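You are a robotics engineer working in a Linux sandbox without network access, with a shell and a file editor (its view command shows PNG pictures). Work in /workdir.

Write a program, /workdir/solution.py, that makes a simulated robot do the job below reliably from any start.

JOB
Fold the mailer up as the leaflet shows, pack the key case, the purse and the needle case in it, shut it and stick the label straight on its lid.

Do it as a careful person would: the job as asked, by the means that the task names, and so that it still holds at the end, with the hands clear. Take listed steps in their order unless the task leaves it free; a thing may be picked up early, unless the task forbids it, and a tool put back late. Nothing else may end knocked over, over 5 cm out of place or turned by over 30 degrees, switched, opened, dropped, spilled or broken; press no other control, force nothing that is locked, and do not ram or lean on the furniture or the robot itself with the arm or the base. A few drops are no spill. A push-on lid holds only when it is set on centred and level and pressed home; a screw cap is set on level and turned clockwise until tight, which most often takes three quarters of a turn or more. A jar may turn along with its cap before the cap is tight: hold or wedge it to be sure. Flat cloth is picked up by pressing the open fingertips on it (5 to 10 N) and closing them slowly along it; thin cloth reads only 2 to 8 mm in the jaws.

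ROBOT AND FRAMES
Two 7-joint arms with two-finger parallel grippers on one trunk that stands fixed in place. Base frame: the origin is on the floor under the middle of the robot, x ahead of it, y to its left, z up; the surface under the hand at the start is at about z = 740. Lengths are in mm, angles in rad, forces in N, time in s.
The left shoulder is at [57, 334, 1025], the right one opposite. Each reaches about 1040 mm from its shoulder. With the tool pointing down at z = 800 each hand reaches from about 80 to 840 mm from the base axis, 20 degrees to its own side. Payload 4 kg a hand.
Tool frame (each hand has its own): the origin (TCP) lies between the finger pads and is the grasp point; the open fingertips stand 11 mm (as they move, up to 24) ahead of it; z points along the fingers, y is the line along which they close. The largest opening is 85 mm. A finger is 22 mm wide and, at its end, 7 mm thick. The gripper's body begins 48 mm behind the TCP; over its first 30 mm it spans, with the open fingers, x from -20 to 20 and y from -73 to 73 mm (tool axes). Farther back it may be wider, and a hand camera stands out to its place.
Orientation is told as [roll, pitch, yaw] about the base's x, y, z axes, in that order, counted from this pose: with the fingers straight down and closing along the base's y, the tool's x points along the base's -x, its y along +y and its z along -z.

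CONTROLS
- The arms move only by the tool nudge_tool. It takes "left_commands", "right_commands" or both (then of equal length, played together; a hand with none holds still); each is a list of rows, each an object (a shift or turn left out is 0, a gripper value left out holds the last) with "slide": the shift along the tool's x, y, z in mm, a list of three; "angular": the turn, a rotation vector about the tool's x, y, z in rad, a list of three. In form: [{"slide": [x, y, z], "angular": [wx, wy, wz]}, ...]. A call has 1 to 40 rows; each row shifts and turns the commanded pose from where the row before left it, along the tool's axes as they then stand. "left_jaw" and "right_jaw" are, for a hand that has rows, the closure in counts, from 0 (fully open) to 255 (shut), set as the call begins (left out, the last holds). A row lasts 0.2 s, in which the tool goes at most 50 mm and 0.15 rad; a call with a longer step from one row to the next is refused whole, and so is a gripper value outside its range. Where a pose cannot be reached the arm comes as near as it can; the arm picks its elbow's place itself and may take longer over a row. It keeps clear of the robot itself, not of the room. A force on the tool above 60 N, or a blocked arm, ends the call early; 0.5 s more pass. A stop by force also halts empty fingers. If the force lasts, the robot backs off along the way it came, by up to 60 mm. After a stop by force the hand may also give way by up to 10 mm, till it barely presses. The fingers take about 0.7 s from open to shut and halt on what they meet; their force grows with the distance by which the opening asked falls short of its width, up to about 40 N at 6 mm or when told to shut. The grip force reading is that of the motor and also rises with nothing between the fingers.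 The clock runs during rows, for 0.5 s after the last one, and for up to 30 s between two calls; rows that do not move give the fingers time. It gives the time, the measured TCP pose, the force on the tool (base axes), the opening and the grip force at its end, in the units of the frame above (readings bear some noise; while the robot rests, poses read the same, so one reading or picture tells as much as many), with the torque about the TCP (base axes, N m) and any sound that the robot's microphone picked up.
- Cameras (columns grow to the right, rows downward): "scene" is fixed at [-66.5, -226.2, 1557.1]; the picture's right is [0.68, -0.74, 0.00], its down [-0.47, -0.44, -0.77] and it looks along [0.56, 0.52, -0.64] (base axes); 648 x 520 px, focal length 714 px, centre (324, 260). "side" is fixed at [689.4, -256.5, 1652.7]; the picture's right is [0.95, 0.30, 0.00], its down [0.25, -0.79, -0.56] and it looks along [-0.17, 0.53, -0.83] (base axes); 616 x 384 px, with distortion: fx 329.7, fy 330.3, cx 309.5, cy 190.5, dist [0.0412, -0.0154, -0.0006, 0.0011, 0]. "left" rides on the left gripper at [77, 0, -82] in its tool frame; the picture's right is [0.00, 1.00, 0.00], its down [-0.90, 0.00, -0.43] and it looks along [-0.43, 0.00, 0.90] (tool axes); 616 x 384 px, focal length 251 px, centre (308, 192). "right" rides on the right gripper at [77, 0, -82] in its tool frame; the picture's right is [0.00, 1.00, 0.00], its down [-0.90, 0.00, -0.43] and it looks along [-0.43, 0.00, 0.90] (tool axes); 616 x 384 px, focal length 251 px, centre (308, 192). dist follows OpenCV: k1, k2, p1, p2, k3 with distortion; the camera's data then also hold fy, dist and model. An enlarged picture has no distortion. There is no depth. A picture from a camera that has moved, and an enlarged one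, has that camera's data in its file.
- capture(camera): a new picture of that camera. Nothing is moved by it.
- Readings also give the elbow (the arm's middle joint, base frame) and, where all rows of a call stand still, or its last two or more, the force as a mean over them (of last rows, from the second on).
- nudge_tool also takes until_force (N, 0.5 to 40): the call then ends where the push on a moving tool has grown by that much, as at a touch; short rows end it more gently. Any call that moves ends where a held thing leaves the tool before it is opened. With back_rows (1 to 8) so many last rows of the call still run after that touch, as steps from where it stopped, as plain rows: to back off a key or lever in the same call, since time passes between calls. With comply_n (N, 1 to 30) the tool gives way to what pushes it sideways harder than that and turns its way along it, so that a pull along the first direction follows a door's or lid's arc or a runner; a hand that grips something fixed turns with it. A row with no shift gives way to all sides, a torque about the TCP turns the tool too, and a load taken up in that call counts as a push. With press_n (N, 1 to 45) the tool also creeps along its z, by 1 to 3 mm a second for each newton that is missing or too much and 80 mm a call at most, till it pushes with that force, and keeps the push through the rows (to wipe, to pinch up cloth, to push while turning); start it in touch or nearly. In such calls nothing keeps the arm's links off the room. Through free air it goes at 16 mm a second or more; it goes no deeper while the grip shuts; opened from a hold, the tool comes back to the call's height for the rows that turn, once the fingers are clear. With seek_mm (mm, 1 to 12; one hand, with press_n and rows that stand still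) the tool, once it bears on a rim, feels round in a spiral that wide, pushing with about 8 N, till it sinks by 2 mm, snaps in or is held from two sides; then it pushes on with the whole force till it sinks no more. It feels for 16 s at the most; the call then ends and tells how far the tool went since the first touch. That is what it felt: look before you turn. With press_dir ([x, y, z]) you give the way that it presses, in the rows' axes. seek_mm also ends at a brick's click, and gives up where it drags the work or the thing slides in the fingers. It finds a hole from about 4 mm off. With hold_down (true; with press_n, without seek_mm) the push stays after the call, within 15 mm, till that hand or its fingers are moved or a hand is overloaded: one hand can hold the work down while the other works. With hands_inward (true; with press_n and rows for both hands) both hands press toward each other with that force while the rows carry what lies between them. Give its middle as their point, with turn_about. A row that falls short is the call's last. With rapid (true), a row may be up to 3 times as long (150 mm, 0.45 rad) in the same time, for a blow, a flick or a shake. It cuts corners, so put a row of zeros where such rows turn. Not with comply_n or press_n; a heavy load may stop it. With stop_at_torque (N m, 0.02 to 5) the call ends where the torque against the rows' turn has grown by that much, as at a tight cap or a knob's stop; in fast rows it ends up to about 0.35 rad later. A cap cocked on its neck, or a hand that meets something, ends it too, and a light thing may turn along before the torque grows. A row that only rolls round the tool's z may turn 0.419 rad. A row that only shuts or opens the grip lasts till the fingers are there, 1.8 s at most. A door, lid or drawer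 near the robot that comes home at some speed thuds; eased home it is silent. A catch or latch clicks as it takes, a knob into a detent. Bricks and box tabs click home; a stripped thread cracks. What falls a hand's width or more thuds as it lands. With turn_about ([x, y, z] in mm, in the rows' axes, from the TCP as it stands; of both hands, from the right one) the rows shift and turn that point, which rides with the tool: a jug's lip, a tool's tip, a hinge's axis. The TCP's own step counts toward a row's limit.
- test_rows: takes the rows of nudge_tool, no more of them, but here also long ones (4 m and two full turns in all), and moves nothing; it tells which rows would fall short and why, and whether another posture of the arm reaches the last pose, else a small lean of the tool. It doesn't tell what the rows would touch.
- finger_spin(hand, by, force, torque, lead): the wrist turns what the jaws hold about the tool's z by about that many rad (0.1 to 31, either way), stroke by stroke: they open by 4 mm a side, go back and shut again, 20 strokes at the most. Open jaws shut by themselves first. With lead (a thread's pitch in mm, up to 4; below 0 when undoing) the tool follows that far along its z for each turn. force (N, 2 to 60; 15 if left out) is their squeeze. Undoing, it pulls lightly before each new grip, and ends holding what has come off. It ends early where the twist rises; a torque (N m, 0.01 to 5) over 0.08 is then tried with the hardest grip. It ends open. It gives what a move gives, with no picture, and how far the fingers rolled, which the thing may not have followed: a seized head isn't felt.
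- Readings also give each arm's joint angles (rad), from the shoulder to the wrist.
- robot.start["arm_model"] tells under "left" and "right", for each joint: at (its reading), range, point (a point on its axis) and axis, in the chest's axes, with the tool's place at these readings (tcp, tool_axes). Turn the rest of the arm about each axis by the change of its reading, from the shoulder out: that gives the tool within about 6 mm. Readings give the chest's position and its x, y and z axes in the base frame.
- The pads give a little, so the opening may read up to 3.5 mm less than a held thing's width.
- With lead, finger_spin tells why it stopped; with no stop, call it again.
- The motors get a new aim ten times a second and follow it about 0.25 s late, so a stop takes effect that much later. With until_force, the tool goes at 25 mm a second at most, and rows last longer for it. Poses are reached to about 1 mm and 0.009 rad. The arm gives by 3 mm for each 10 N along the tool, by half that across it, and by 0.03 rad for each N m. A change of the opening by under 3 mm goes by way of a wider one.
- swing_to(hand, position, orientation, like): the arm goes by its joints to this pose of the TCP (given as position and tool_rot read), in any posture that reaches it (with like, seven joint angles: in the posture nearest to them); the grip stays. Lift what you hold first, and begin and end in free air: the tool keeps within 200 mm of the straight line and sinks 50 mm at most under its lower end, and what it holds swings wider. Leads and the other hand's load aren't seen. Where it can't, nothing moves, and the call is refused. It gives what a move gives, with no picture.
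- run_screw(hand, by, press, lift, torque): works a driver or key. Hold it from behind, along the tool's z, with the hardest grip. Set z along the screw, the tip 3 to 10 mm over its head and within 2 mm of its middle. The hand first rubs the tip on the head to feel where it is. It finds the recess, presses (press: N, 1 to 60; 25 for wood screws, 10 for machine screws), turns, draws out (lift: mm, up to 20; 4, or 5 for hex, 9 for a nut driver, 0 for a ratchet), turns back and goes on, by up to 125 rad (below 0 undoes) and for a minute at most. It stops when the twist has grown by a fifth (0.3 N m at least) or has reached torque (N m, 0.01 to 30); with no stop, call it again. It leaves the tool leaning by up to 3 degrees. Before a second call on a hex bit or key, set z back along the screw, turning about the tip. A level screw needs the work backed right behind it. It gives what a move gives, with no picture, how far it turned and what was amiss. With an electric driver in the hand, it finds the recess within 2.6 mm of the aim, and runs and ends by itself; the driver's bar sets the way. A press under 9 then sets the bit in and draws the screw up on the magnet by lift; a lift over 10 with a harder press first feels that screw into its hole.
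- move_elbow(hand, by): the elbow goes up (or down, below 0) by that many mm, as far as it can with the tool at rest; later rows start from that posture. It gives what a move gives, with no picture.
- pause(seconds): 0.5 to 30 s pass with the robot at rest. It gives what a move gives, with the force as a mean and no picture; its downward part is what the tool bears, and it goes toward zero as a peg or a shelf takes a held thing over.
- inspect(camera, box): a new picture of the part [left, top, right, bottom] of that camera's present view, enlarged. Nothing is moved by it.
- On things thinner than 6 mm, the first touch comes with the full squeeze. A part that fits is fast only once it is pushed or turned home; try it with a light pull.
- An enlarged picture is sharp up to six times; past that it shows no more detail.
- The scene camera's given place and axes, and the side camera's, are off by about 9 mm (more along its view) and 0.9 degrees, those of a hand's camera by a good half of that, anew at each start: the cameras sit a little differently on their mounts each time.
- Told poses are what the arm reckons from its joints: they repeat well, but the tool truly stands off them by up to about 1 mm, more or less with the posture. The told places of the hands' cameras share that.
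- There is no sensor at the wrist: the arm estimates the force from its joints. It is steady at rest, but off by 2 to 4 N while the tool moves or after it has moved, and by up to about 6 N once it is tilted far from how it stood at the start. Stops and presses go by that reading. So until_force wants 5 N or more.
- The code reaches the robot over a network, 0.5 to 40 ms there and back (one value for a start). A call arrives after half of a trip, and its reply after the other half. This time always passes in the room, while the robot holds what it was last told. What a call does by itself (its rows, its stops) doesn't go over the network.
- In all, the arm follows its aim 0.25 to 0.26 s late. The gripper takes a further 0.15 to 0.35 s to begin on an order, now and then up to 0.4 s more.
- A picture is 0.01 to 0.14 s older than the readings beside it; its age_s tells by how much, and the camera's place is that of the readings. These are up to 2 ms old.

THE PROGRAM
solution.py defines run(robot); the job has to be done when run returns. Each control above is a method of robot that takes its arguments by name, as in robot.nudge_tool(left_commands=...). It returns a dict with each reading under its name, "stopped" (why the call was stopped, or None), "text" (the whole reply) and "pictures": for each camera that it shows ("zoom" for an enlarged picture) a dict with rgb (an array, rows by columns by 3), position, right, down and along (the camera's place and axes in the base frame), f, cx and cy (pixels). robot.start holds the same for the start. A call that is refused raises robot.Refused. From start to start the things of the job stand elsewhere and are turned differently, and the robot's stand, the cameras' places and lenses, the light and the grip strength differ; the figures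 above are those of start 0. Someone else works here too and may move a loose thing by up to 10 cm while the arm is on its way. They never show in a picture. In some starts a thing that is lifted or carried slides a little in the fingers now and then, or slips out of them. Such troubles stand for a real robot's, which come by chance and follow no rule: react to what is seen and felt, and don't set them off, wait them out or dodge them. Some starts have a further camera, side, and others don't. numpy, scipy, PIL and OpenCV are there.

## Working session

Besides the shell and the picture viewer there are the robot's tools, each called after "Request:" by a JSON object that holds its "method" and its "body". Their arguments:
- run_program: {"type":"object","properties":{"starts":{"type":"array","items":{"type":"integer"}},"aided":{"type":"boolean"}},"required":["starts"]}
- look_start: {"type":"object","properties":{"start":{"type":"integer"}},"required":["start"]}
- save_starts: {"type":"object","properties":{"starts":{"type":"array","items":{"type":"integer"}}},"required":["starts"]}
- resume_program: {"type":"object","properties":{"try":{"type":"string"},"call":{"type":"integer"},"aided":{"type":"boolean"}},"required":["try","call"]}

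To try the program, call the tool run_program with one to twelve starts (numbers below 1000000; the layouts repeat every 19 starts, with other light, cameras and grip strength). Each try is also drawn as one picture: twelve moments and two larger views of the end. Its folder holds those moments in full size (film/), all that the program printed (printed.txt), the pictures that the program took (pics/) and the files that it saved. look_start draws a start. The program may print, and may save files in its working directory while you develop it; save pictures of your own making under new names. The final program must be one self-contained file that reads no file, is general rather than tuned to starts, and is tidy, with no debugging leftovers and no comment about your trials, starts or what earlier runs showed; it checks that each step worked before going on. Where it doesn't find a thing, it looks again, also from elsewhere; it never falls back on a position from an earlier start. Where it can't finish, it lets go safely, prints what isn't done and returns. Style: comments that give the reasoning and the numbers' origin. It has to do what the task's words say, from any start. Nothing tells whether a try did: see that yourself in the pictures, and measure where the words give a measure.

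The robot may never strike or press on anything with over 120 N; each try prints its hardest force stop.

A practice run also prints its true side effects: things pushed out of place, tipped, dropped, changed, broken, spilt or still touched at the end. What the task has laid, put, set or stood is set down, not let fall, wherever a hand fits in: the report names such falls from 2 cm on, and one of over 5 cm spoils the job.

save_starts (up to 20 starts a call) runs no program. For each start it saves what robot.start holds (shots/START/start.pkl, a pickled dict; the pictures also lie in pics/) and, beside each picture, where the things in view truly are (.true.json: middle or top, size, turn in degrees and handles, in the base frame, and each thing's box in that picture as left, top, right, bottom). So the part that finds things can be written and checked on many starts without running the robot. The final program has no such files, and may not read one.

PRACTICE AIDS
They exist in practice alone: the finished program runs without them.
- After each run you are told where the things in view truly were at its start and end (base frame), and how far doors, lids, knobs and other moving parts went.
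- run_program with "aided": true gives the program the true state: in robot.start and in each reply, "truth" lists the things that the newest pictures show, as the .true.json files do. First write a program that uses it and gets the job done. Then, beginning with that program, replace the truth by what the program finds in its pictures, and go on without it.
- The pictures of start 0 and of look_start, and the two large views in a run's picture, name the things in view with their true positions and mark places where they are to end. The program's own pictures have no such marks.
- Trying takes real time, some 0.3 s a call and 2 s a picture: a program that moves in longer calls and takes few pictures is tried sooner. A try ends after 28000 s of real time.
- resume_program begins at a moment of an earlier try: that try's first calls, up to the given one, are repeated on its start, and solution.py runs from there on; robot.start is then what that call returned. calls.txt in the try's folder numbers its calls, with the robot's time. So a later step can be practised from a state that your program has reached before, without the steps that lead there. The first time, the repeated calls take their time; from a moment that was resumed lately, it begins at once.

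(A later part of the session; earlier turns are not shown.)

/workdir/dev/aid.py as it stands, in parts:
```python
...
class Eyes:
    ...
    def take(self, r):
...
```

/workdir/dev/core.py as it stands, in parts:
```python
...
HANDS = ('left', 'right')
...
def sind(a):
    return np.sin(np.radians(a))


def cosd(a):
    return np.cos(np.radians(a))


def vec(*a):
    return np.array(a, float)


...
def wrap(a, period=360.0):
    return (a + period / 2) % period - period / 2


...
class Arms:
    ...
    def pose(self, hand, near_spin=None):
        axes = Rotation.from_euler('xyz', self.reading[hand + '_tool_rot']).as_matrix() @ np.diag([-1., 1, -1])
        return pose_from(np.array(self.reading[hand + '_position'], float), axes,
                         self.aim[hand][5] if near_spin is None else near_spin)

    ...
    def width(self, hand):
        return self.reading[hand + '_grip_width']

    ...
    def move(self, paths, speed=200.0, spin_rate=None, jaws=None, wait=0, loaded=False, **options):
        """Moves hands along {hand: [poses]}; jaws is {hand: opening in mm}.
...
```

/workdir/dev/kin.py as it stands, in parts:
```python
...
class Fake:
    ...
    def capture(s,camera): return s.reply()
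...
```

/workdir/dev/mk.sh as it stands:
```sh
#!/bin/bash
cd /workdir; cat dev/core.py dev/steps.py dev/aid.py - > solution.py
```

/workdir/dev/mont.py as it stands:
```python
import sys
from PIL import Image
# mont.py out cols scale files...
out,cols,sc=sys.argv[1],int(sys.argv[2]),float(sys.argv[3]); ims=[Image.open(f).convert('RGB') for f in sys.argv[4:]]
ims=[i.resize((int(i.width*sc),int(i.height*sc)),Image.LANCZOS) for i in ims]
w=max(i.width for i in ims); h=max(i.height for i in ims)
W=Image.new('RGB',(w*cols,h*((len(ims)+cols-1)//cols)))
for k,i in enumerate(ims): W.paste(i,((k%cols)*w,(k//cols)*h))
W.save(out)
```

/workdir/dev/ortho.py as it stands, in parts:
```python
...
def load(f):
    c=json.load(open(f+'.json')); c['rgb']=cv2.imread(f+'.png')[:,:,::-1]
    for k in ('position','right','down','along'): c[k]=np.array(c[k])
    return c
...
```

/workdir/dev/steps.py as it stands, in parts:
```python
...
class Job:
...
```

```bash
cd /workdir && for r in 032 034 035; do echo == $r;  sed -n '/^def run/,$p' runs/${r}_start12/solution.py | head -30; done; grep -n "true_wall" runs/03*/solution.py | grep -v def; for r in 027 029 034 035 036 038 039 041 049; do echo == $r; cut -c1-190 runs/${r}_start12/printed.txt | head -70; done
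```

```text
== 032
def run(robot):
    j=begin(robot); m=j.mailer
    j.holder='right',j.arms.pose('right')[:2]
    j.arms.aim['right']=j.arms.pose('right',180); j.arms.aim['left']=j.arms.pose('left',90)
    j.go('left', [raised(j.where('left'), 40), (30, 255, 245, 0, -12, 90)])
    j.back_over()
    j.go('left',[(-220,180,240,0,0,90)])
    j.ears('left')
    j.let_go()
    j.ears('right')
    j.true_wall('right','front',89)
    j.true_wall('right','back',89)
    j.eyes.look(m,'scene','trued',('left','right'))
    j.side_wall('right')
    j.park('right')
    j.eyes.zoom('scene',m.centre+[0,0,60],500,'b')
== 034
def run(robot):
    j=begin(robot); m=j.mailer; arms=j.arms
    j.arms.aim['right']=j.arms.pose('right',0); j.arms.aim['left']=j.arms.pose('left',90)
    def look(t):
        j.eyes.look(m,'right',t); print('     ',[m.angles['right '+n] for n in('outer','top','inner')],arms.width('right'),arms.reading['right_grasp_force'],j.where('right'))
    p=j.where('right')
    q=np.r_[95,6,21,leaning(0,30)]
    j.go('right',[q],13,speed=30,spin_rate=15,loaded=True,free=True)
    j.go('right',[q],9,wait=3,loaded=True,free=True); look('light')
    z=21
    for dz in (5,5,5):
        z-=dz; j.go('right',[raised(q,z-21)],speed=10,wait=2,loaded=True,free=True); look('down %d'%z)
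    if m.angles['right top']<80:
        for w in (3,9.5):
            j.go('right',[raised(q,z-21)],w,wait=3,loaded=True,free=True); look('w %d'%w)
    j.go('right',[raised(q,z-21)],22,wait=3,loaded=True,free=True); look('open')
    j.go('right',[raised(q,5)],speed=30,wait=3,free=True); look('up')
    if m.angles['right top']>75:
        j.go('right',[raised(q,90)],speed=80); look('done')
== 035
def run(robot):
    j=begin(robot); m=j.mailer; arms=j.arms
    j.arms.aim['right']=j.arms.pose('right',0); j.arms.aim['left']=j.arms.pose('left',90)
    def look(t):
        j.eyes.look(m,'right',t); print('     ',[m.angles['right '+n] for n in('outer','top','inner')],arms.width('right'),j.where('right'))
    q=np.r_[94,6,23,leaning(0,30)]
    j.go('right',[q],speed=30,spin_rate=15,loaded=True,free=True)
    arms.press('right',12,wait=4); look('12')
    for a in (3,2):
        p=j.where('right')
        arms.press('right',12,path=[m.out(swung(p,vec(94,0,74),(0,-a,0)))],spin_rate=5,wait=2); look('swung')
    for n in (25,35,45):
        arms.press('right',n,wait=5); look('p%d'%n)
    if m.angles['right top']<78:
        p=j.where('right')
        arms.press('right',45,path=[m.out(swung(p,vec(94,0,74),(0,-3,0)))],spin_rate=5,wait=2); look('swung')
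    p=j.where('right')
    j.go('right',[raised(p,8)],22,speed=30,wait=3,free=True); look('up')
    j.go('right',[raised(q,90)],speed=80); look('done')
runs/032_start12/solution.py:593:    j.true_wall('right','front',89)
runs/032_start12/solution.py:594:    j.true_wall('right','back',89)
== 027
begin       t273 c[461 267] y-92 p [ -2 119 216] F [1 1 1] front=87 back=63 lid=2 flap=11 rfe=-13
held        t285 c[461 267] y-91 p [ 34 255 246] F [ 1 -1  0] back=54
75          t290 c[461 267] y-91 p [29 87 49] F [ 0  1 -2] back=79
115         t293 c[460 267] y-91 p [30 52 50] F [-1  5  0] back=112
147         t304 c[460 267] y-91 p [31 31 35] F [0 5 5] back=142 lbe=-12 rbe=-12
back done   t308 c[460 267] y-91 p [ 29 180 231] F [1 1 2] back=82 rbe=-0
== 029
begin       t312 c[460 267] y-91 p [ 29 181 230] F [0 3 1] back=82 flap=10 rfe=-13
want 50     t333 c[461 267] y-91 p [-132   38   17] F [-3  6  0] front=87 back=86 lfe=-13 lbe=49
want 100    t335 c[461 267] y-91 p [-95  19  18] F [-5  6  3] lbe=100
want 150    t337 c[461 268] y-91 p [-60  32  18] F [-4  3  3] back=78 lbe=148
left back ear t347 c[461 268] y-91 p [-193   29   68] F [-1  2  1] lbe=87
want 37     t352 c[461 268] y-91 p [-138  -46   15] F [-3  3  0] front=89 lfe=34
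want 97     t355 c[461 268] y-91 p [-96 -19  15] F [-5  4  1] lfe=96
want 150    t357 c[461 268] y-91 p [-64 -30  17] F [-3  5  2] front=83 lfe=148
left front ear t367 c[461 268] y-91 p [-193  -27   65] F [-4  3  1] lfe=88
want 50     t389 c[461 268] y-91 p [133  41  19] F [ 0  0 -1] back=83 rbe=47
want 110    t392 c[461 268] y-91 p [89 22 18] F [ 0  0 -2] back=81 rbe=109
want 150    t393 c[461 268] y-91 p [62 33 16] F [ 0 -1 -1] back=78 rbe=150
right back ear t404 c[461 268] y-91 p [193  31  69] F [ 0 -1 -1] back=76 rbe=88
want 38     t409 c[461 268] y-91 p [138 -47  17] F [-1 -2  0] front=87 rfe=36
want 98     t411 c[461 268] y-91 p [ 96 -19  18] F [ 1 -1 -1] rfe=96
want 150    t413 c[461 268] y-91 p [ 63 -30  17] F [-1  1  0] rfe=150
right front ear t423 c[462 268] y-91 p [193 -28  69] F [-3  1  0] front=84 rfe=88
before      t431 c[462 268] y-91 p [254   1  61] F [ 0  1 -1] 
prise [7.9 8.7 8.5] 12.6
prised      t444 c[462 269] y-91 p [261  -1  39] F [1 1 0] ri=14
hooked      t450 c[462 269] y-91 p [171  -1  92] F [-1 -2 -1] ro=20 rt=8 ri=28
outer up    t455 c[462 269] y-91 p [ 70  -1 120] F [ 0 -1  0] ro=82 rt=6 ri=23
outer free  t459 c[462 269] y-91 p [256  -1  89] F [-2  1  0] rt=1 ri=16
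under       t464 c[462 269] y-91 p [117  -1  81] F [-1 -1  0] ro=84 rt=3 ri=19
curl 65     t466 c[462 269] y-91 p [77  0 72] F [ 0 -1  2] ro=91 rt=16 ri=52 rfe=96 rbe=92
curl 95     t469 c[462 269] y-91 p [74  1 56] F [2 0 0] ri=84 rfe=94
curl 130    t472 c[463 269] y-91 p [73 -1 26] F [ 0  0 -1] ro=90 rt=13 ri=118 rfe=90 rbe=90
curl 141 w43.9 t475 c[463 269] y-91 p [78 -1 28] F [-4  1 -2] rt=25 ri=116
curl 153 w35.4 t477 c[463 268] y-91 p [82 -1 31] F [-7  3 -6] back=77 rt=34 ri=115
curl 168 w24.5 t480 c[463 268] y-91 p [87 -1 31] F [-9  3 -7] rt=43 ri=118
curl 180 w10.9 t482 c[463 268] y-91 p [94 -1 31] F [-5  0 -4] back=80 rt=54 ri=124
open        t485 c[463 268] y-91 p [93  0 34] F [-2  0  0] back=81 rt=46 ri=120
done        t488 c[463 268] y-91 p [ 97   1 121] F [ 1  0 -2] rt=27 ri=72 rfe=88 rbe=88
== 034
begin       t476 c[462 268] y-92 p [-42  -3   5] F [ 0 -2 31] front=88 back=86 lfe=86 lbe=86 ro=90 rt=48 ri=125 rbe=90
light       t481 c[462 268] y-92 p [95  4 21] F [ 0 -1 -1] rt=58 ri=122
      [90.4, 57.8, 121.7] 9.2 39.6 [ 95.4   3.6  21.4   0.  -29.6  90.3]
   STOP stopped in row 2 (right hand): the held thing left the tool; the commanded pose is now the measured one
down 16     t483 c[462 268] y-92 p [95  5 21] F [ 3 -3  6] rt=59 ri=120
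      [90.4, 59.3, 120.3] 9.2 14.3 [ 95.4   4.7  20.9   0.2 -29.8  90.2]
down 11     t485 c[462 268] y-92 p [95  5 21] F [ 5 -5 13] 
      [90.4, 60.2, 119.4] 9.2 13.8 [ 95.5   4.8  20.7  -0.2 -30.2  90.1]
down 6      t487 c[462 268] y-92 p [96  6 18] F [ 6 -6 18] rt=61 ri=119
      [90.4, 60.6, 119.0] 9.2 14.4 [ 95.6   5.7  18.4  -0.1 -30.4  89.9]
w 3         t489 c[462 268] y-92 p [96  6 18] F [ 6 -5 18] 
      [90.3, 60.9, 118.7] 9.2 22.7 [ 95.6   5.7  18.3  -0.1 -30.3  89.9]
w 9         t492 c[462 268] y-92 p [95  6 18] F [ 3 -1  0] rt=57 ri=121
      [90.4, 57.4, 120.8] 10.5 1.1 [ 95.1   5.9  18.4   0.2 -30.1  90. ]
open        t493 c[462 268] y-92 p [96  6 19] F [2 1 1] rt=55 ri=118
      [90.3, 54.9, 118.1] 22.8 0.4 [ 95.7   5.9  18.6  -0.1 -30.1  90.1]
up          t495 c[462 268] y-92 p [96  6 27] F [ 0 -1 -2] rt=51 ri=121
      [90.1, 51.0, 120.8] 22.8 0.9 [ 95.7   6.1  26.7   0.  -30.1  90.2]
== 035
begin       t476 c[462 268] y-92 p [-42  -3   5] F [ 0 -2 31] front=88 back=86 lfe=86 lbe=86 ro=90 rt=48 ri=125 rbe=90
   STOP stopped in row 4 (right hand): the held thing left the tool; the commanded pose is now the measured one
12          t481 c[462 268] y-92 p [94  6 18] F [ 6 -5 13] rt=56 ri=120
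      [90.3, 56.2, 119.6] 13.3 [ 93.5   5.5  17.8   0.2 -29.9  90.1]
swung       t483 c[462 268] y-92 p [95  5 17] F [ 4 -4 12] rt=69 ri=109
      [90.4, 68.7, 109.1] 12.2 [ 94.8   5.5  16.6  -1.8 -29.7  91.1]
swung       t485 c[462 268] y-92 p [96  6 17] F [ 4 -4 12] 
      [90.4, 68.7, 109.6] 12.9 [ 95.6   5.6  16.7  -2.8 -29.7  91.5]
p25         t487 c[462 268] y-92 p [95  6 16] F [ 8 -7 26] 
      [90.4, 68.8, 109.5] 12.9 [ 95.3   5.6  16.1  -2.7 -29.5  91.7]
p35         t489 c[462 268] y-92 p [95  5 16] F [10 -9 34] 
      [90.4, 68.9, 109.5] 12.9 [ 95.1   5.3  15.7  -2.6 -29.1  91.6]
p45         t491 c[462 268] y-92 p [95  5 15] F [ 12 -12  45] 
      [90.4, 68.9, 109.4] 12.2 [ 94.6   5.4  15.3  -2.4 -28.9  91.6]
swung       t492 c[462 268] y-92 p [96  6 15] F [ 13 -10  47] 
      [90.4, 68.9, 109.5] 13.6 [ 95.7   5.6  15.4  -3.8 -28.9  92.5]
up          t494 c[463 268] y-92 p [97  5 16] F [ 7 -7 33] 
      [90.4, 68.8, 109.6] 22.4 [ 97.3   5.5  15.9  -5.4 -29.3  92.6]
done        t496 c[463 268] y-92 p [97  5 90] F [ 1  0 -2] ro=52 rt=38 ri=78 rbe=88
      [51.7, 38.2, 77.8] 22.4 [ 96.5   4.8  89.9  -1.7 -30.7  89.5]
== 036
begin       t476 c[462 268] y-92 p [-42  -3   5] F [ 0 -2 31] front=88 back=86 lfe=86 lbe=86 ro=90 rt=48 ri=125 rbe=90
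start       t476 c[462 268] y-92 p [94  2 32] F [-2  4 -2] 
      [90.4, 48.5, 124.6] 12.9 [ 93.7   1.6  32.5   0.2 -20.2  90.8]
   STOP stopped in row 5 (right hand): the held thing left the tool; the commanded pose is now the measured one
6           t482 c[462 268] y-92 p [94  5 18] F [ 4 -3  6] rt=54 ri=122
      [90.4, 53.6, 121.9] 13.3 [ 93.6   5.   18.1   0.3 -29.6  90.1]
swung       t485 c[462 268] y-92 p [97  5 18] F [-1  0  4] rt=60 ri=120
      [90.4, 60.0, 119.6] 13.3 [ 97.5   5.1  18.1  -5.5 -29.8  92.1]
p15         t487 c[462 268] y-92 p [97  5 17] F [ 2 -3 14] rt=62 ri=118
      [90.3, 61.9, 117.8] 13.6 [ 97.1   5.2  17.4  -5.4 -29.8  92.1]
p30         t489 c[462 268] y-92 p [97  5 16] F [ 6 -6 29] rt=73 ri=108
      [90.4, 72.6, 107.5] 14.3 [ 96.8   4.9  15.7  -5.5 -29.3  92. ]
p45         t491 c[462 268] y-92 p [97  5 14] F [ 10 -10  45] rt=80 ri=100 heard: click, click
      [90.4, 80.1, 100.0] 14.3 [ 96.6   4.8  14.4  -5.3 -29.1  91.8]
pinch       t494 c[462 268] y-92 p [96  5 14] F [ 16 -14  43] rt=82 ri=99
      [90.4, 81.5, 98.8] 11.6 [ 96.1   5.1  14.1  -3.4 -29.   91. ]
loose       t495 c[463 268] y-92 p [97  4 13] F [ 12 -11  44] rt=94 ri=86
      [90.4, 94.2, 86.2] 13.6 [ 97.    3.9  12.8  -4.4 -28.7  91.8]
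p45         t497 c[463 268] y-92 p [96  4 13] F [ 12 -11  45] 
      [90.4, 94.2, 86.2] 13.6 [ 96.5   4.1  12.7  -4.2 -28.6  92.1]
== 038
begin       t476 c[462 268] y-92 p [-42  -3   5] F [ 0 -2 31] front=88 back=86 lfe=86 lbe=86 ro=90 rt=48 ri=125 rbe=90
   STOP stopped in row 4 (right hand): the held thing left the tool; the commanded pose is now the measured one
swung       t483 c[462 268] y-92 p [97  4 18] F [0 0 3] rt=60 ri=120
pressed     t486 c[462 268] y-92 p [96  4 15] F [ 12 -10  45] rt=80 ri=100 heard: click, click
loosened    t488 c[462 268] y-92 p [95  4 13] F [ 11 -10  45] rt=94 ri=86
locked      t491 c[462 268] y-92 p [ 98   5 103] F [ 1  0 -2] 
before      t508 c[462 268] y-92 p [-254    0   61] F [1 1 2] 
prise [ 9.2 10.2  6.3] 11.0
prised      t521 c[463 268] y-92 p [-261   -1   39] F [ 1  0 -1] li=14
hooked      t526 c[463 268] y-92 p [-171    0   94] F [-4  4  0] lt=8 li=25 rfe=90
outer up    t531 c[463 268] y-92 p [-70   0 121] F [-3  3  2] lo=82 lt=6 li=22
outer free  t534 c[463 269] y-92 p [-254   -1   89] F [-3  2  1] lt=1 li=15
under       t538 c[463 269] y-92 p [-115    0   83] F [-5  3  1] lo=84 lt=3 li=18 lbe=89
curl        t544 c[463 269] y-92 p [-72   3  27] F [-1  3  2] lo=89 lt=13 li=117 lfe=90
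   STOP stopped in row 4 (left hand): the held thing left the tool; the commanded pose is now the measured one
w14.3       t553 c[464 270] y-92 p [-93   0  33] F [ 2  1 -1] lo=90 lt=46 li=126 lbe=90 rt=93
   STOP stopped in row 7 (left hand): the held thing left the tool; the commanded pose is now the measured one
swung       t559 c[464 271] y-92 p [-97   5  20] F [ 7  0 -2] lt=59 li=120
pressed     t561 c[464 271] y-92 p [-97   5  14] F [ 7 -5 43] lt=82 li=98 heard: click, click
loosened    t563 c[464 271] y-92 p [-98   5  13] F [ 7 -6 46] lt=95 li=85
locked      t566 c[464 271] y-92 p [-97   4 115] F [1 1 3] lt=94
walls done  t575 c[463 269] y-92 p [-242   -9  169] F [-2  2  0] 
Traceback (most recent call last):
  File "solution.py", line 693, in run
    for n in ('key case','purse','needle case'): level=j.pack(n,level)
                                                       ~~~~~~^^^^^^^^^
  File "solution.py", line 564, in pack
    arms.go({'left': [raised(grip, 130), raised(grip, 30)]}, jaws={'left': min(85, width + 30)}, spin_rate=70)
    ~~~~~~~^^^^^^^^^^^^^^^^^^^^^^^^^^^^^^^^^^^^^^^^^^^^^^^^^^^^^^^^^^^^^^^^^^^^^^^^^^^^^^^^^^^^^^^^^^^^^^^^^^^
  File "solution.py", line 177, in go
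    stopped = self.move(paths, **options)
  File "solution.py", line 156, in move
    reply = self.note(self.robot.nudge_tool(
                      ~~~~~~~~~~~~~~~~~~~~~^
Refused: row 1 steps farther than a row can; nothing moved
== 039
begin       t575 c[463 269] y-92 p [-242   -9  170] F [-2  2  1] lo=90 lt=94 lfe=90 ro=90 rt=93 ri=86 rfe=90 rbe=90
over item   t580 c[463 269] y-92 p [-363  -22   32] F [2 0 1] back=86 flap=10 li=86 lbe=90
key case 47.6 38.9
carried     t588 c[463 269] y-92 p [-190  -10  129] F [0 1 2] 
47.6 {'name': 'key case', 'centre': [460.0, 459.0, 875.0], 'size': [95.0, 48.0, 17.0], 'yaw': -2.0, 'tilt': 0, 'foot_top_z': [867.0, 884.0]}
   STOP stopped in row 4 (left hand): the force on the tool changed by as much as was asked; the commanded pose now li
packed      t597 c[463 269] y-92 p [  0  -7 120] F [0 2 2] front=88
{'name': 'key case', 'centre': [468.0, 268.0, 751.0], 'size': [95.0, 48.0, 17.0], 'yaw': -2.0, 'tilt': 0, 'foot_top_z': [743.0, 760.0]}
over item   t602 c[463 269] y-92 p [-341  206   32] F [0 2 2] 
purse 52.0 39.2
carried     t609 c[463 269] y-92 p [-190  -10  130] F [2 1 2] 
52.0 {'name': 'purse', 'centre': [459.0, 459.0, 877.0], 'size': [76.0, 52.0, 18.0], 'yaw': 178.0, 'tilt': 0, 'foot_top_z': [868.0, 886.0]}
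   STOP stopped in row 4 (left hand): the force on the tool changed by as much as was asked; the commanded pose now li
packed      t617 c[463 269] y-92 p [  0  -7 120] F [1 1 2] 
{'name': 'purse', 'centre': [469.0, 270.0, 769.0], 'size': [76.0, 52.0, 18.0], 'yaw': 178.0, 'tilt': 0, 'foot_top_z': [760.0, 778.0]}
over item   t622 c[463 269] y-92 p [-215  174   32] F [-1  1  1] 
needle case 40.1 39.4
carried     t630 c[463 269] y-92 p [-191  -11  129] F [-1  4  0] 
40.1 {'name': 'needle case', 'centre': [459.0, 460.0, 873.0], 'size': [70.0, 40.0, 16.0], 'yaw': 178.0, 'tilt': 0, 'foot_top_z': [865.0, 882.0]}
   STOP stopped in row 4 (left hand): the force on the tool changed by as much as was asked; the commanded pose now li
packed      t638 c[463 269] y-92 p [  0  -7 120] F [1 2 0] 
{'name': 'needle case', 'centre': [469.0, 268.0, 786.0], 'size': [70.0, 40.0, 16.0], 'yaw': 178.0, 'tilt': 0, 'foot_top_z': [778.0, 794.0]}
astride     t650 c[463 269] y-92 p [-129   66  154] F [-1  1 -1] 
2.7 2.7
wings in    t657 c[462 269] y-92 p [-83  25 154] F [-2  1  2] lid=4 lw=96 rw=96
lowered     t662 c[567 265] y-92 p [-83 -24 106] F [-2  3  2] lid=43
released    t668 c[566 266] y-92 p [-199  -54  171] F [1 3 2] lw=55 rw=55
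set         t672 c[551 302] y-94 p [  7 -33 208] F [-1  0  2] back=89 lid=21 flap=6
flap        t675 c[550 306] y-95 p [-24 -72 156] F [1 2 0] flap=10
flap        t677 c[550 306] y-95 p [-30 -46 120] F [-1  1  0] 
entered     t680 c[534 353] y-104 p [ 20 -35  79] F [-3 -1  4] flap=48 rw=80
88          t687 c[499 415] y-111 p [-94 -43 172] F [-1  2  0] flap=10 rw=59
pressed     t689 c[499 416] y-111 p [-93 -43 172] F [-1  3  0] rw=62
shut        t691 c[499 416] y-111 p [-93 -42 172] F [-1  2  1] rw=55
== 041
begin       t657 c[462 269] y-92 p [-83  25 154] F [-2  1  2] lid=4 flap=10 lo=90 lt=94 li=86 lbe=90 lw=96 rt=93 ri=86 rbe=90 rw=96
again       t657 c[462 269] y-92 p [-83  25 154] F [-2  1  2] back=86
      items v [4, 6, 5]
lowered     t670 c[603 265] y-92 p [-82 -28  94] F [-2  1  4] front=88 lid=50 ro=90
      items v [-4, -3, 1]
opened      t673 c[603 265] y-92 p [-81 -28  95] F [0 1 2] lid=36 lfe=90 lw=87 rfe=90 rw=87
      items v [-4, -3, 1]
back        t674 c[603 265] y-92 p [-81 -44 108] F [0 1 2] 
      items v [-4, -3, 1]
released    t679 c[602 264] y-92 p [-201  -43  190] F [1 1 2] 
      items v [-3, -2, 2]
Traceback (most recent call last):
  File "solution.py", line 705, in run
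    j.shut()
    ~~~~~~^^
  File "solution.py", line 626, in shut
    assert lid > 38
           ^^^^^^^^
AssertionError
== 049
begin       t675 c[603 265] y-92 p [-81 -44 108] F [1 1 2] lo=90 lt=94 li=86 lfe=90 lw=87 ro=90 rt=93 ri=87 rfe=90 rw=87
holding     t693 c[603 265] y-92 p [-240  -10  220] F [-1  3  1] front=88 back=89 lid=36 flap=9 rw=88
     [88.8, 35.7, 9.2, 86.8, 88.2]
crease      t700 c[603 265] y-92 p [-10 -83 160] F [0 2 4] lid=44 flap=45
     [88.6, 44.1, 45.3, 88.1, 88.9]
crease      t702 c[603 265] y-92 p [-10 -77 114] F [ 1 -2  3] lid=48 flap=81 lw=88
     [88.6, 48.5, 80.9, 88.2, 89.0]
crease      t705 c[603 265] y-92 p [-10 -56  91] F [2 1 2] lid=51 flap=114
     [88.6, 51.4, 114.0, 88.3, 89.0]
set         t719 c[603 266] y-92 p [-15   9 223] F [1 1 3] lid=37 flap=67
     [88.6, 37.3, 66.9, 87.1, 88.4]
47 70       t724 c[603 266] y-92 p [-16 -36 127] F [2 2 3] lid=48 flap=70
     [88.6, 48.5, 70.2, 88.2, 89.0]
49 90       t726 c[603 266] y-92 p [-16 -27 113] F [2 1 4] lid=51 flap=89
     [88.6, 50.7, 88.6, 88.2, 89.0]
49 115      t728 c[604 266] y-92 p [-16 -10 103] F [1 0 3] flap=113
     [88.6, 49.9, 112.9, 88.2, 89.0]
60 114      t729 c[604 266] y-92 p [-16 -12  94] F [2 2 8] lid=55
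     [88.6, 55.4, 113.7, 88.4, 89.0]
70 108      t730 c[604 266] y-92 p [-16 -17  82] F [-2  6  5] lid=65
     [88.6, 64.9, 112.6, 88.6, 89.1]
   STOP stopped in row 5 (left hand): the held thing left the tool; the commanded pose is now the measured one []
82          t733 c[602 267] y-91 p [-15 -41  77] F [0 3 4] lid=79 flap=98
     [88.6, 78.6, 98.5, 88.9, 89.0]
pressed     t739 c[602 267] y-91 p [-15 -45  62] F [ 0  3 10] lid=91 flap=88 ri=88
     [88.6, 91.1, 88.5, 88.1, 88.2]
free        t742 c[602 267] y-91 p [-199   -1  163] F [-1  3  0] back=91
     [91.1, 91.1, 88.5, 88.1, 88.2]
   STOP stopped in row 4 (right hand): the held thing left the tool; the commanded pose is now the measured one []
later       t758 c[602 267] y-91 p [-199   -1  163] F [0 3 0] li=88
```

```bash
cd /workdir && ls runs/038_start12/*.png | tr '\n' ' ' ; ls runs/049_start12/*.png | tr '\n' ' '; python dev/mont.py tmp/m.png 3 1 runs/027_start12/v00_begin_{left,right,scene}.png runs/029_start12/v04_left_back_ear_{left,right}.png runs/029_start12/v17_before_{left,right,scene}.png runs/049_start12/v01_holding_left.png
```

```text
runs/038_start12/film.png runs/038_start12/v00_begin_left.png runs/038_start12/v00_begin_right.png runs/038_start12/v00_begin_scene.png runs/038_start12/v01_swung_right.png runs/038_start12/v02_pressed_right.png runs/038_start12/v03_loosened_right.png runs/038_start12/v04_locked_right.png runs/038_start12/v04_locked_scene.png runs/038_start12/v05_before_left.png runs/038_start12/v06_prised_left.png runs/038_start12/v07_hooked_left.png runs/038_start12/v08_outer_up_left.png runs/038_start12/v09_outer_free_left.png runs/038_start12/v10_under_left.png runs/038_start12/v11_curl_left.png runs/038_start12/v12_w14.3_left.png runs/038_start12/v13_swung_left.png runs/038_start12/v14_pressed_left.png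 runs/038_start12/v15_loosened_left.png runs/038_start12/v16_locked_left.png runs/038_start12/v16_locked_scene.png runs/038_start12/v17_walls_done_left.png runs/038_start12/v17_walls_done_scene.png runs/049_start12/film.png runs/049_start12/v00_begin_left.png runs/049_start12/v00_begin_right.png runs/049_start12/v00_begin_scene.png runs/049_start12/v01_holding_left.png runs/049_start12/v01_holding_right.png runs/049_start12/v02_crease_left.png runs/049_start12/v02_crease_right.png runs/049_start12/v03_crease_left.png runs/049_start12/v03_crease_right.png runs/049_start12/v04_crease_left.png runs/049_start12/v04_crease_right.png runs/049_start12/v05_set_left.png runs/049_start12/v05_set_right.png runs/049_start12/v06_47_70_left.png runs/049_start12/v06_47_70_right.png runs/049_start12/v07_49_90_left.png runs/049_start12/v07_49_90_right.png runs/049_start12/v08_49_115_left.png runs/049_start12/v08_49_115_right.png runs/049_start12/v09_60_114_left.png runs/049_start12/v09_60_114_right.png runs/049_start12/v10_70_108_left.png runs/049_start12/v10_70_108_right.png runs/049_start12/v11_82_left.png runs/049_start12/v11_82_right.png runs/049_start12/v12_pressed_left.png runs/049_start12/v12_pressed_right.png runs/049_start12/v13_free_left.png runs/049_start12/v13_free_right.png runs/049_start12/v14_later_left.png runs/049_start12/v14_later_right.png runs/049_start12/v14_later_scene.png 
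```

View /workdir/tmp/m.png

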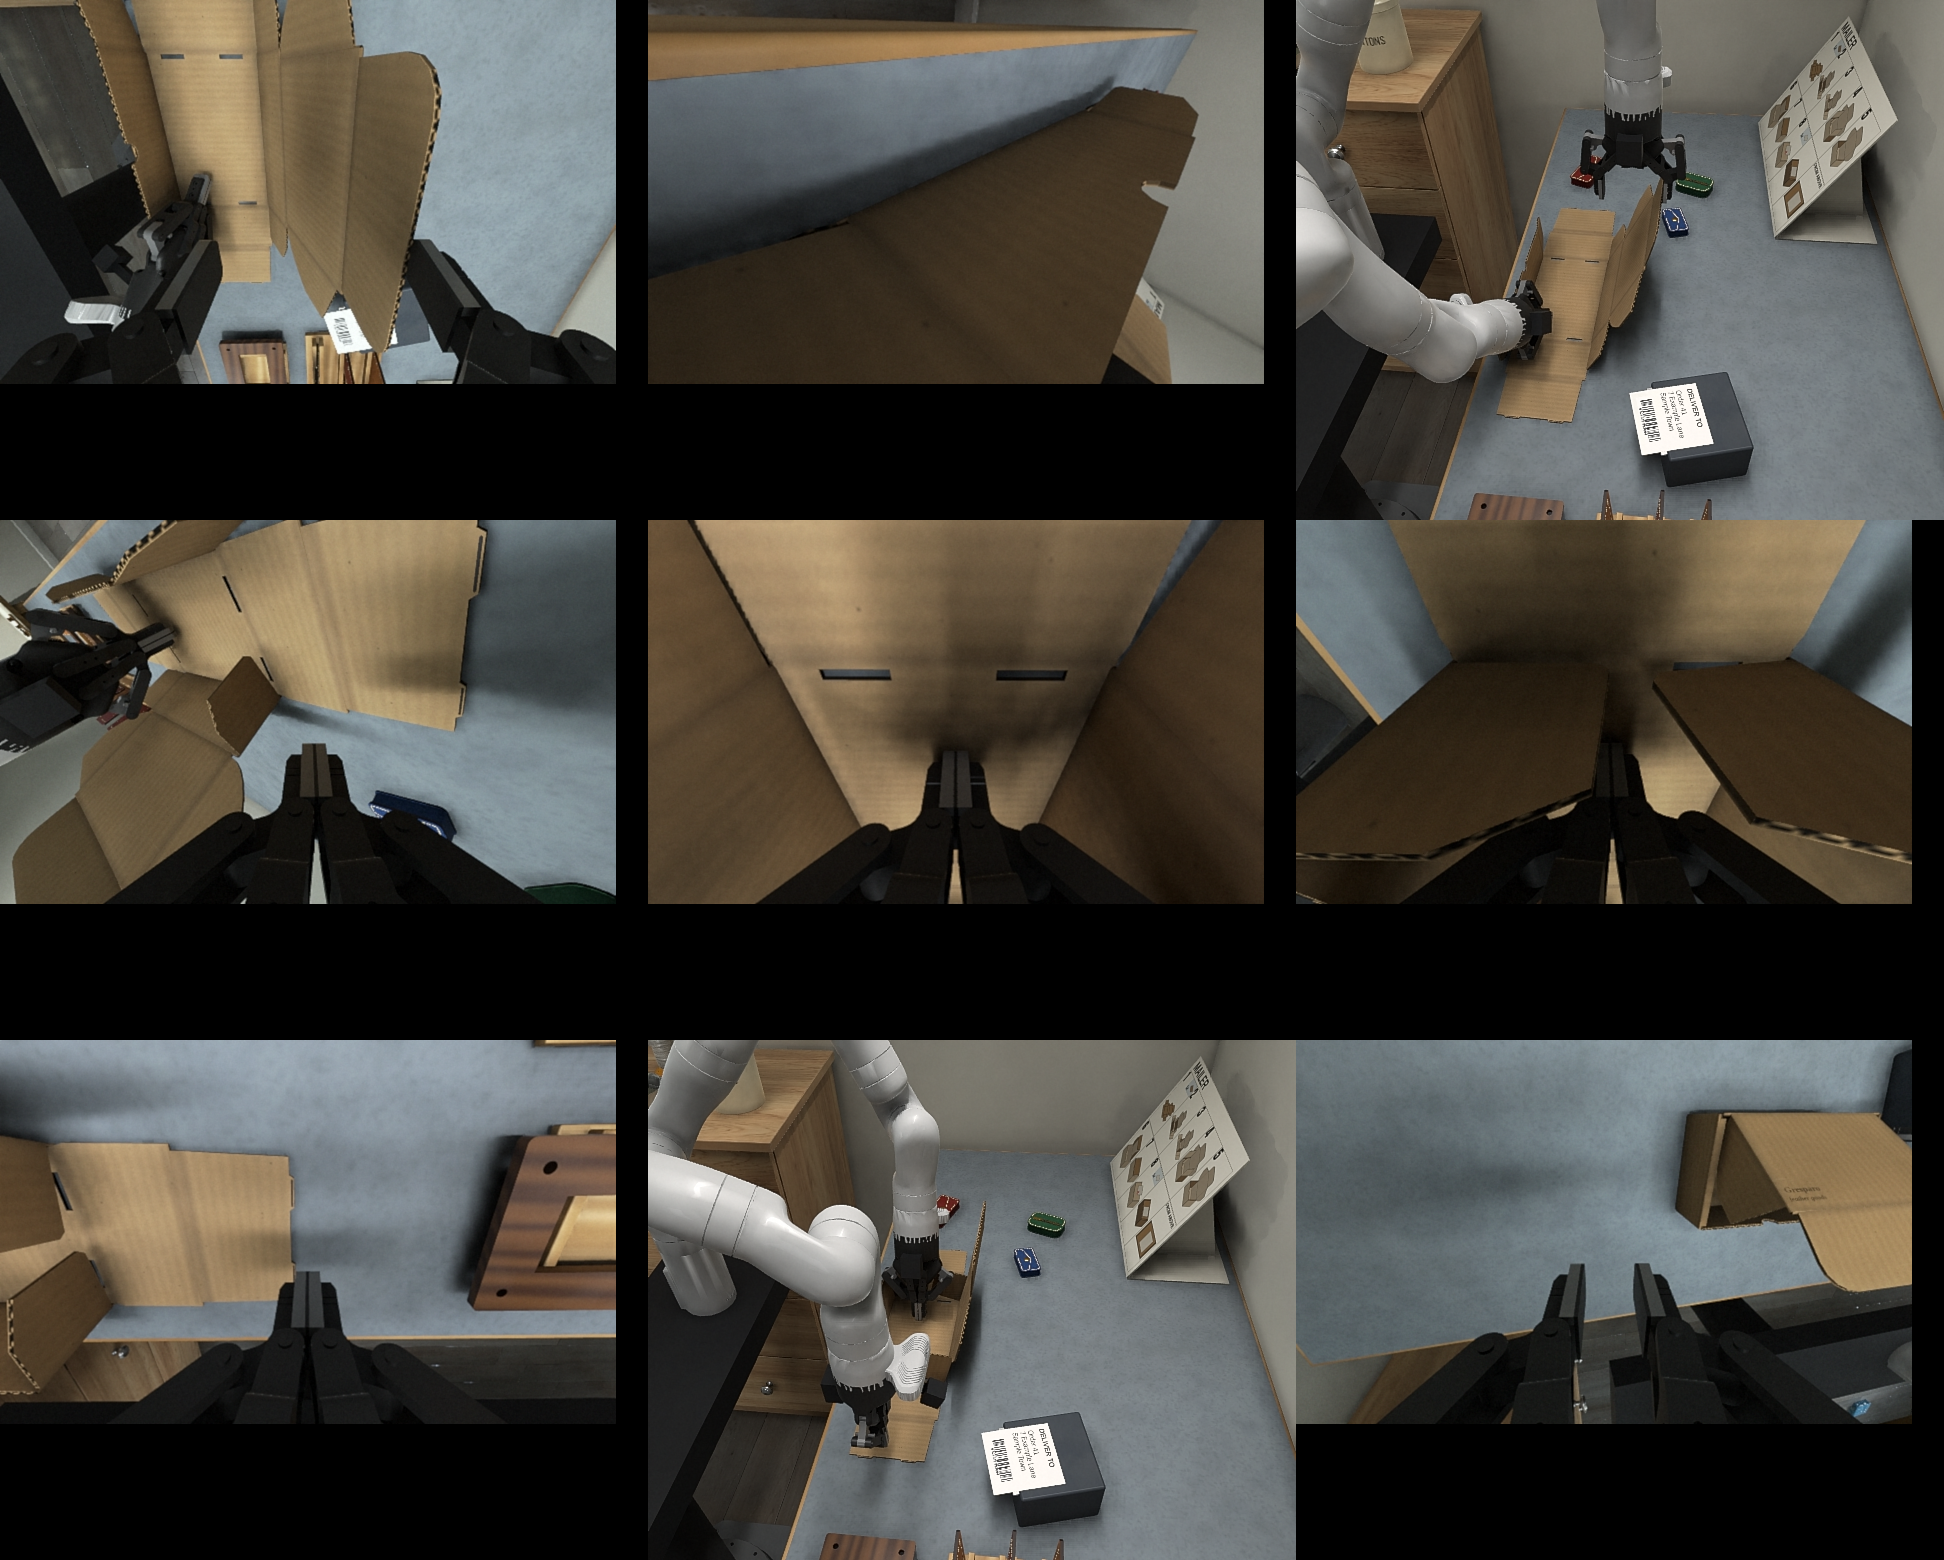

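```bash
cd /workdir && python - <<'E'
import json,glob,pickle,collections,numpy as np
S=collections.defaultdict(set)
for n in range(19):
    T={}
    for f in glob.glob(f'shots/{n}/pics/*.true.json'):
        for t in json.load(open(f))['things']: T[t['name']]=t
    for k,t in T.items():
        if 'foot_top_z' in t: S[k].add((tuple(t['size']),tuple(t['foot_top_z'])))
    s=pickle.load(open(f'shots/{n}/start.pkl','rb'))
    print(n,[ (k[0],[int(v) for v in T[k]['centre'][:2]],int(T[k]['yaw'])) for k in('key case','purse','needle case') if k in T],[round(s['pictures'][c]['f']) for c in('left','right')],s['pictures']['left']['rgb'].shape[:2],np.round(s['chest position']),np.round(s['left_position']),np.round(s['right_position']))
for k,v in S.items(): print(k,v)
print(s['pictures']['left'].keys())
E
ls runs/049_start12/pics | head -8; ls runs/049_start12/pics | wc -l; tail -5 runs/049_start12/calls.txt | cut -c1-200; cat runs/049_start12/pics/$(ls runs/049_start12/pics | grep json | tail -2 | head -1)
```

```text
0 [('k', [347, 651], -139), ('p', [629, 473], 101), ('n', [630, 591], -43)] [251, 251] (384, 616) [  -0.   -0. 1025.] [424. 642. 984.] [373.  50. 990.]
1 [('k', [422, 538], 44), ('p', [554, 427], -57), ('n', [652, 480], 51)] [251, 251] (384, 616) [  -0.   -0. 1025.] [ 456.  479. 1029.] [ 375.   16. 1035.]
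2 [('k', [398, 598], -158), ('p', [427, 734], -160), ('n', [673, 538], -25)] [251, 251] (384, 616) [   0.   -0. 1025.] [ 484.  589. 1038.] [ 376.   -0. 1054.]
3 [('k', [376, 573], 154), ('p', [564, 605], 5), ('n', [296, 469], 178)] [251, 251] (384, 616) [   0.   -0. 1025.] [ 423.  618. 1018.] [369.  74. 992.]
4 [('k', [422, 522], 95), ('p', [479, 633], 39), ('n', [509, 483], -123)] [251, 251] (384, 616) [   0.    0. 1025.] [ 395.  605. 1069.] [ 374.   37. 1058.]
5 [('k', [408, 636], -71), ('p', [308, 635], -114), ('n', [553, 682], 176)] [251, 251] (384, 616) [  -0.    0. 1025.] [ 442.  586. 1085.] [ 373.   52. 1063.]
6 [('k', [637, 472], -154), ('p', [513, 636], 64), ('n', [501, 528], -105)] [251, 251] (384, 616) [  -0.   -0. 1025.] [ 439.  485. 1063.] [ 371.   57. 1014.]
7 [('k', [495, 624], -154), ('p', [650, 711], 152), ('n', [645, 597], -52)] [251, 251] (384, 616) [  -0.   -0. 1025.] [ 447.  605. 1041.] [374.  38. 990.]
8 [('k', [326, 596], -96), ('p', [603, 492], -64), ('n', [460, 751], -81)] [251, 251] (384, 616) [  -0.   -0. 1025.] [507. 556. 986.] [374.  36. 990.]
9 [('k', [479, 590], 115), ('p', [714, 549], -86), ('n', [615, 547], -40)] [251, 251] (384, 616) [   0.    0. 1025.] [387. 550. 995.] [375.  34. 976.]
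10 [('k', [347, 659], 16), ('p', [343, 552], 100), ('n', [603, 603], 92)] [251, 251] (384, 616) [   0.   -0. 1025.] [ 344.  520. 1075.] [ 376.   -0. 1026.]
11 [('k', [367, 606], -110), ('p', [513, 533], 77), ('n', [553, 711], -39)] [251, 251] (384, 616) [  -0.    0. 1025.] [ 474.  584. 1003.] [374.  43. 991.]
12 [('k', [454, 633], 70), ('p', [682, 603], 159), ('n', [645, 478], 106)] [251, 251] (384, 616) [  -0.    0. 1025.] [ 478.  581. 1006.] [ 370.   68. 1003.]
13 [('k', [430, 544], 174), ('p', [567, 504], 142), ('n', [713, 596], 39)] [251, 251] (384, 616) [   0.    0. 1025.] [ 432.  456. 1061.] [ 374.   42. 1070.]
14 [('k', [366, 452], 36), ('p', [617, 588], -35), ('n', [513, 540], -33)] [251, 251] (384, 616) [  -0.    0. 1025.] [454. 622. 984.] [370.  63. 956.]
15 [('k', [540, 553], -113), ('p', [680, 652], 77), ('n', [791, 423], -6)] [251, 251] (384, 616) [   0.    0. 1025.] [ 497.  554. 1013.] [ 376.   22. 1067.]
16 [('k', [655, 575], 21), ('p', [731, 476], 156), ('n', [458, 526], 121)] [251, 251] (384, 616) [   0.   -0. 1025.] [ 436.  540. 1086.] [ 374.   39. 1058.]
17 [('k', [597, 661], 165), ('p', [318, 679], -95), ('n', [421, 746], 82)] [251, 251] (384, 616) [  -0.    0. 1025.] [ 486.  573. 1029.] [ 373.   47. 1066.]
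18 [('k', [362, 752], -42), ('p', [603, 557], 39), ('n', [481, 749], -126)] [251, 251] (384, 616) [  -0.    0. 1025.] [ 375.  528. 1006.] [ 376.   24. 1025.]
mailer {((196.0, 123.0, 3.0), (740.0, 743.0))}
key case {((95.0, 48.0, 17.0), (740.0, 757.0))}
purse {((76.0, 52.0, 18.0), (740.0, 758.0))}
needle case {((70.0, 40.0, 16.0), (740.0, 756.0))}
label {((92.0, 92.0, 0.0), (814.0, 816.0))}
top frame {((208.0, 116.0, 8.0), (757.0, 765.0))}
pocket wall {((162.0, 7.0, 110.0), (750.0, 860.0))}
leather gusset {((70.0, 4.0, 110.0), (750.0, 860.0))}
label feeder {((120.0, 118.0, 75.0), (740.0, 815.0))}
lid {((112.0, 112.0, 44.0), (1071.0, 1115.0))}
button tin {((106.0, 106.0, 135.0), (950.0, 1085.0))}
frame rest {((150.0, 125.0, 17.0), (740.0, 757.0))}
dict_keys(['position', 'right', 'down', 'along', 'f', 'cx', 'cy', 'age_s', 'rgb'])
437_scene.json
437_scene.png
438_scene.json
438_scene.png
439_left.json
439_left.png
440_right.json
440_right.png
66
440 747.9 s nudge_tool
441 758.4 s pause
442 758.4 s capture
443 758.6 s capture
444 758.8 s capture
{"position": [608.3, 561.9, 994.0], "right": [0.9997, -0.0175, -0.0181], "down": [-0.0036, -0.8133, 0.582], "along": [-0.0248, -0.5818, -0.813], "f": 250.8, "cx": 308.0, "cy": 192.0, "age_s": 0.034}
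```

```bash
cd /workdir && cat > tmp/col1.py <<'E'
import json
def run(robot):
    j=Job(robot); arms=j.arms; E=j.eyes; log=[]
    for c in ('scene','left','right'): E.take(robot.capture(camera=c))
    def snap(tag,cams=HANDS):
        for c in cams:
            r=robot.capture(camera=c); E.take(r); p=r['pictures'][c]
            Image.fromarray(p['rgb']).save(f'{tag}_{c}.png')
            json.dump({k:np.asarray(p[k]).tolist() for k in('position','right','down','along','f','cx','cy')}|{'truth':E.T,'w':arms.width(c),'pose':arms.pose(c).tolist()},open(f'{tag}_{c}.json','w'))
    def go(**k): arms.move({h:[vec(*p) for p in v] for h,v in k.items()},speed=240,jaws={h:0 for h in k},wait=1)
    go(left=[(400,600,1110,0,0,180)],right=[(400,30,1110,0,0,180)]); snap('A')
    go(left=[(540,560,1090,0,0,90)],right=[(480,-60,1090,0,0,90)]); snap('B')
    go(left=[(560,520,1110,-25,0,0)],right=[(560,-20,1110,-25,0,0)]); snap('C')
    go(right=[(480,-100,1090,0,0,-80)],left=[(450,660,1090,0,0,0)]); snap('D')
    t=E.T['mailer']; x,y=t['centre'][:2]; x=min(x,520)
    go(left=[(x+60,y+20,980,0,0,90)]); snap('E',['left'])
    go(left=[(x+90,y,980,0,0,0)]); snap('F',['left'])
    go(left=[(x+60,y-20,980,0,0,-90)]); snap('G',['left'])
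    for n,k in enumerate(('key case','purse','needle case')):
        if k in E.T:
            c=E.T[k]['centre']; s=wrap(E.T[k]['yaw'],180)
            go(left=[(c[0],c[1],930,-25*cosd(s),-25*sind(s),s)]); 
            go(left=[(c[0],c[1],830,-25*cosd(s),-25*sind(s),s)]); snap('I%d'%n,['left']); go(left=[(c[0],c[1],930,-25*cosd(s),-25*sind(s),s)])
    go(left=[(420,660,1050,0,0,0)])
    go(right=[(x+40,y-60,980,0,0,-80)]); snap('E',['right'])
    go(right=[(x+40,y-20,980,-10,-10,90)]); snap('F',['right'])
    c=E.T['label']['centre']
    go(right=[(c[0]-60,c[1]-40,930,-25,0,90)]); snap('L',['right'])
    go(right=[(c[0]-90,c[1],930,-25,0,180)]); snap('M',['right'])
E
dev/mk.sh < tmp/col1.py; cat dev/dry.py; cd tmp; for n in 0 2 7 13 15; do python ../dev/dry.py $n 2>&1 | tail -5; done
```

```text
import sys,os,io,contextlib; sys.path[:0]=['/workdir/dev','/workdir']
import kin,solution
os.chdir('/workdir/tmp'); o=io.StringIO()
try:
    with contextlib.redirect_stdout(o): r=kin.Fake(int(sys.argv[1])); solution.run(r)
finally: print('\n'.join(l for l in o.getvalue().split('\n') if l.startswith('!!'))[:3000],'t=%.0f'%r.t)
 t=54
!! call 18 short {'right': (6, 2, 0.01, array([ 0.9,  1.1,  0.9,  0. , -0.9,  2. , -2.3]))} t=50
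!! call 18 short {'right': (6, 3, 0.01, array([ 0.9,  1.2,  2. ,  0. , -2. ,  2. , -2.3]))}
!! call 19 short {'right': (0, 2, 0.01, array([ 0.9,  1.2,  2.2,  0. , -2.2,  2. , -2.2]))} t=51
 t=50
!! call 18 short {'right': (5, 9, 0.03, array([ 0.8,  1.1,  2.3,  0. , -2.3,  2. , -2.2]))}
!! call 19 short {'right': (0, 37, 0.13, array([ 0.9,  1.2,  2.4,  0. , -2.4,  1.8, -2.1]))} t=53
```

```bash
cd /workdir && sed -i 's/go(right=\[(x+40,y-60,980,0,0,-80)\])/x=min(x,470); y=min(y,270); go(right=[(x+40,y-60,980,0,0,-80)])/' tmp/col1.py && dev/mk.sh < tmp/col1.py; cd tmp; for n in 2 15 17 18; do python ../dev/dry.py $n 2>&1 | tail -5; done
```

```text
!! call 18 short {'right': (6, 2, 0.01, array([ 0.9,  1.1,  0.9,  0. , -0.9,  2. , -2.3]))} t=50
!! call 18 short {'right': (6, 13, 0.04, array([ 0.9,  1.2,  2.4,  0. , -2.4,  1.9, -2.3]))}
!! call 19 short {'right': (0, 12, 0.04, array([ 0.9,  1.2,  2.4,  0. , -2.4,  1.9, -2.1]))} t=53
!! call 18 short {'right': (6, 5, 0.02, array([ 0.9,  1.2,  2.3,  0. , -2.3,  2. , -2.3]))}
!! call 19 short {'right': (0, 4, 0.01, array([ 0.9,  1.2,  2.3,  0. , -2.3,  2. , -2.2]))} t=51
!! call 18 short {'right': (6, 13, 0.04, array([ 0.9,  1.2,  2.4,  0. , -2.4,  1.9, -2.3]))}
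!! call 19 short {'right': (0, 12, 0.04, array([ 0.9,  1.2,  2.4,  0. , -2.4,  1.9, -2.1]))} t=50
```

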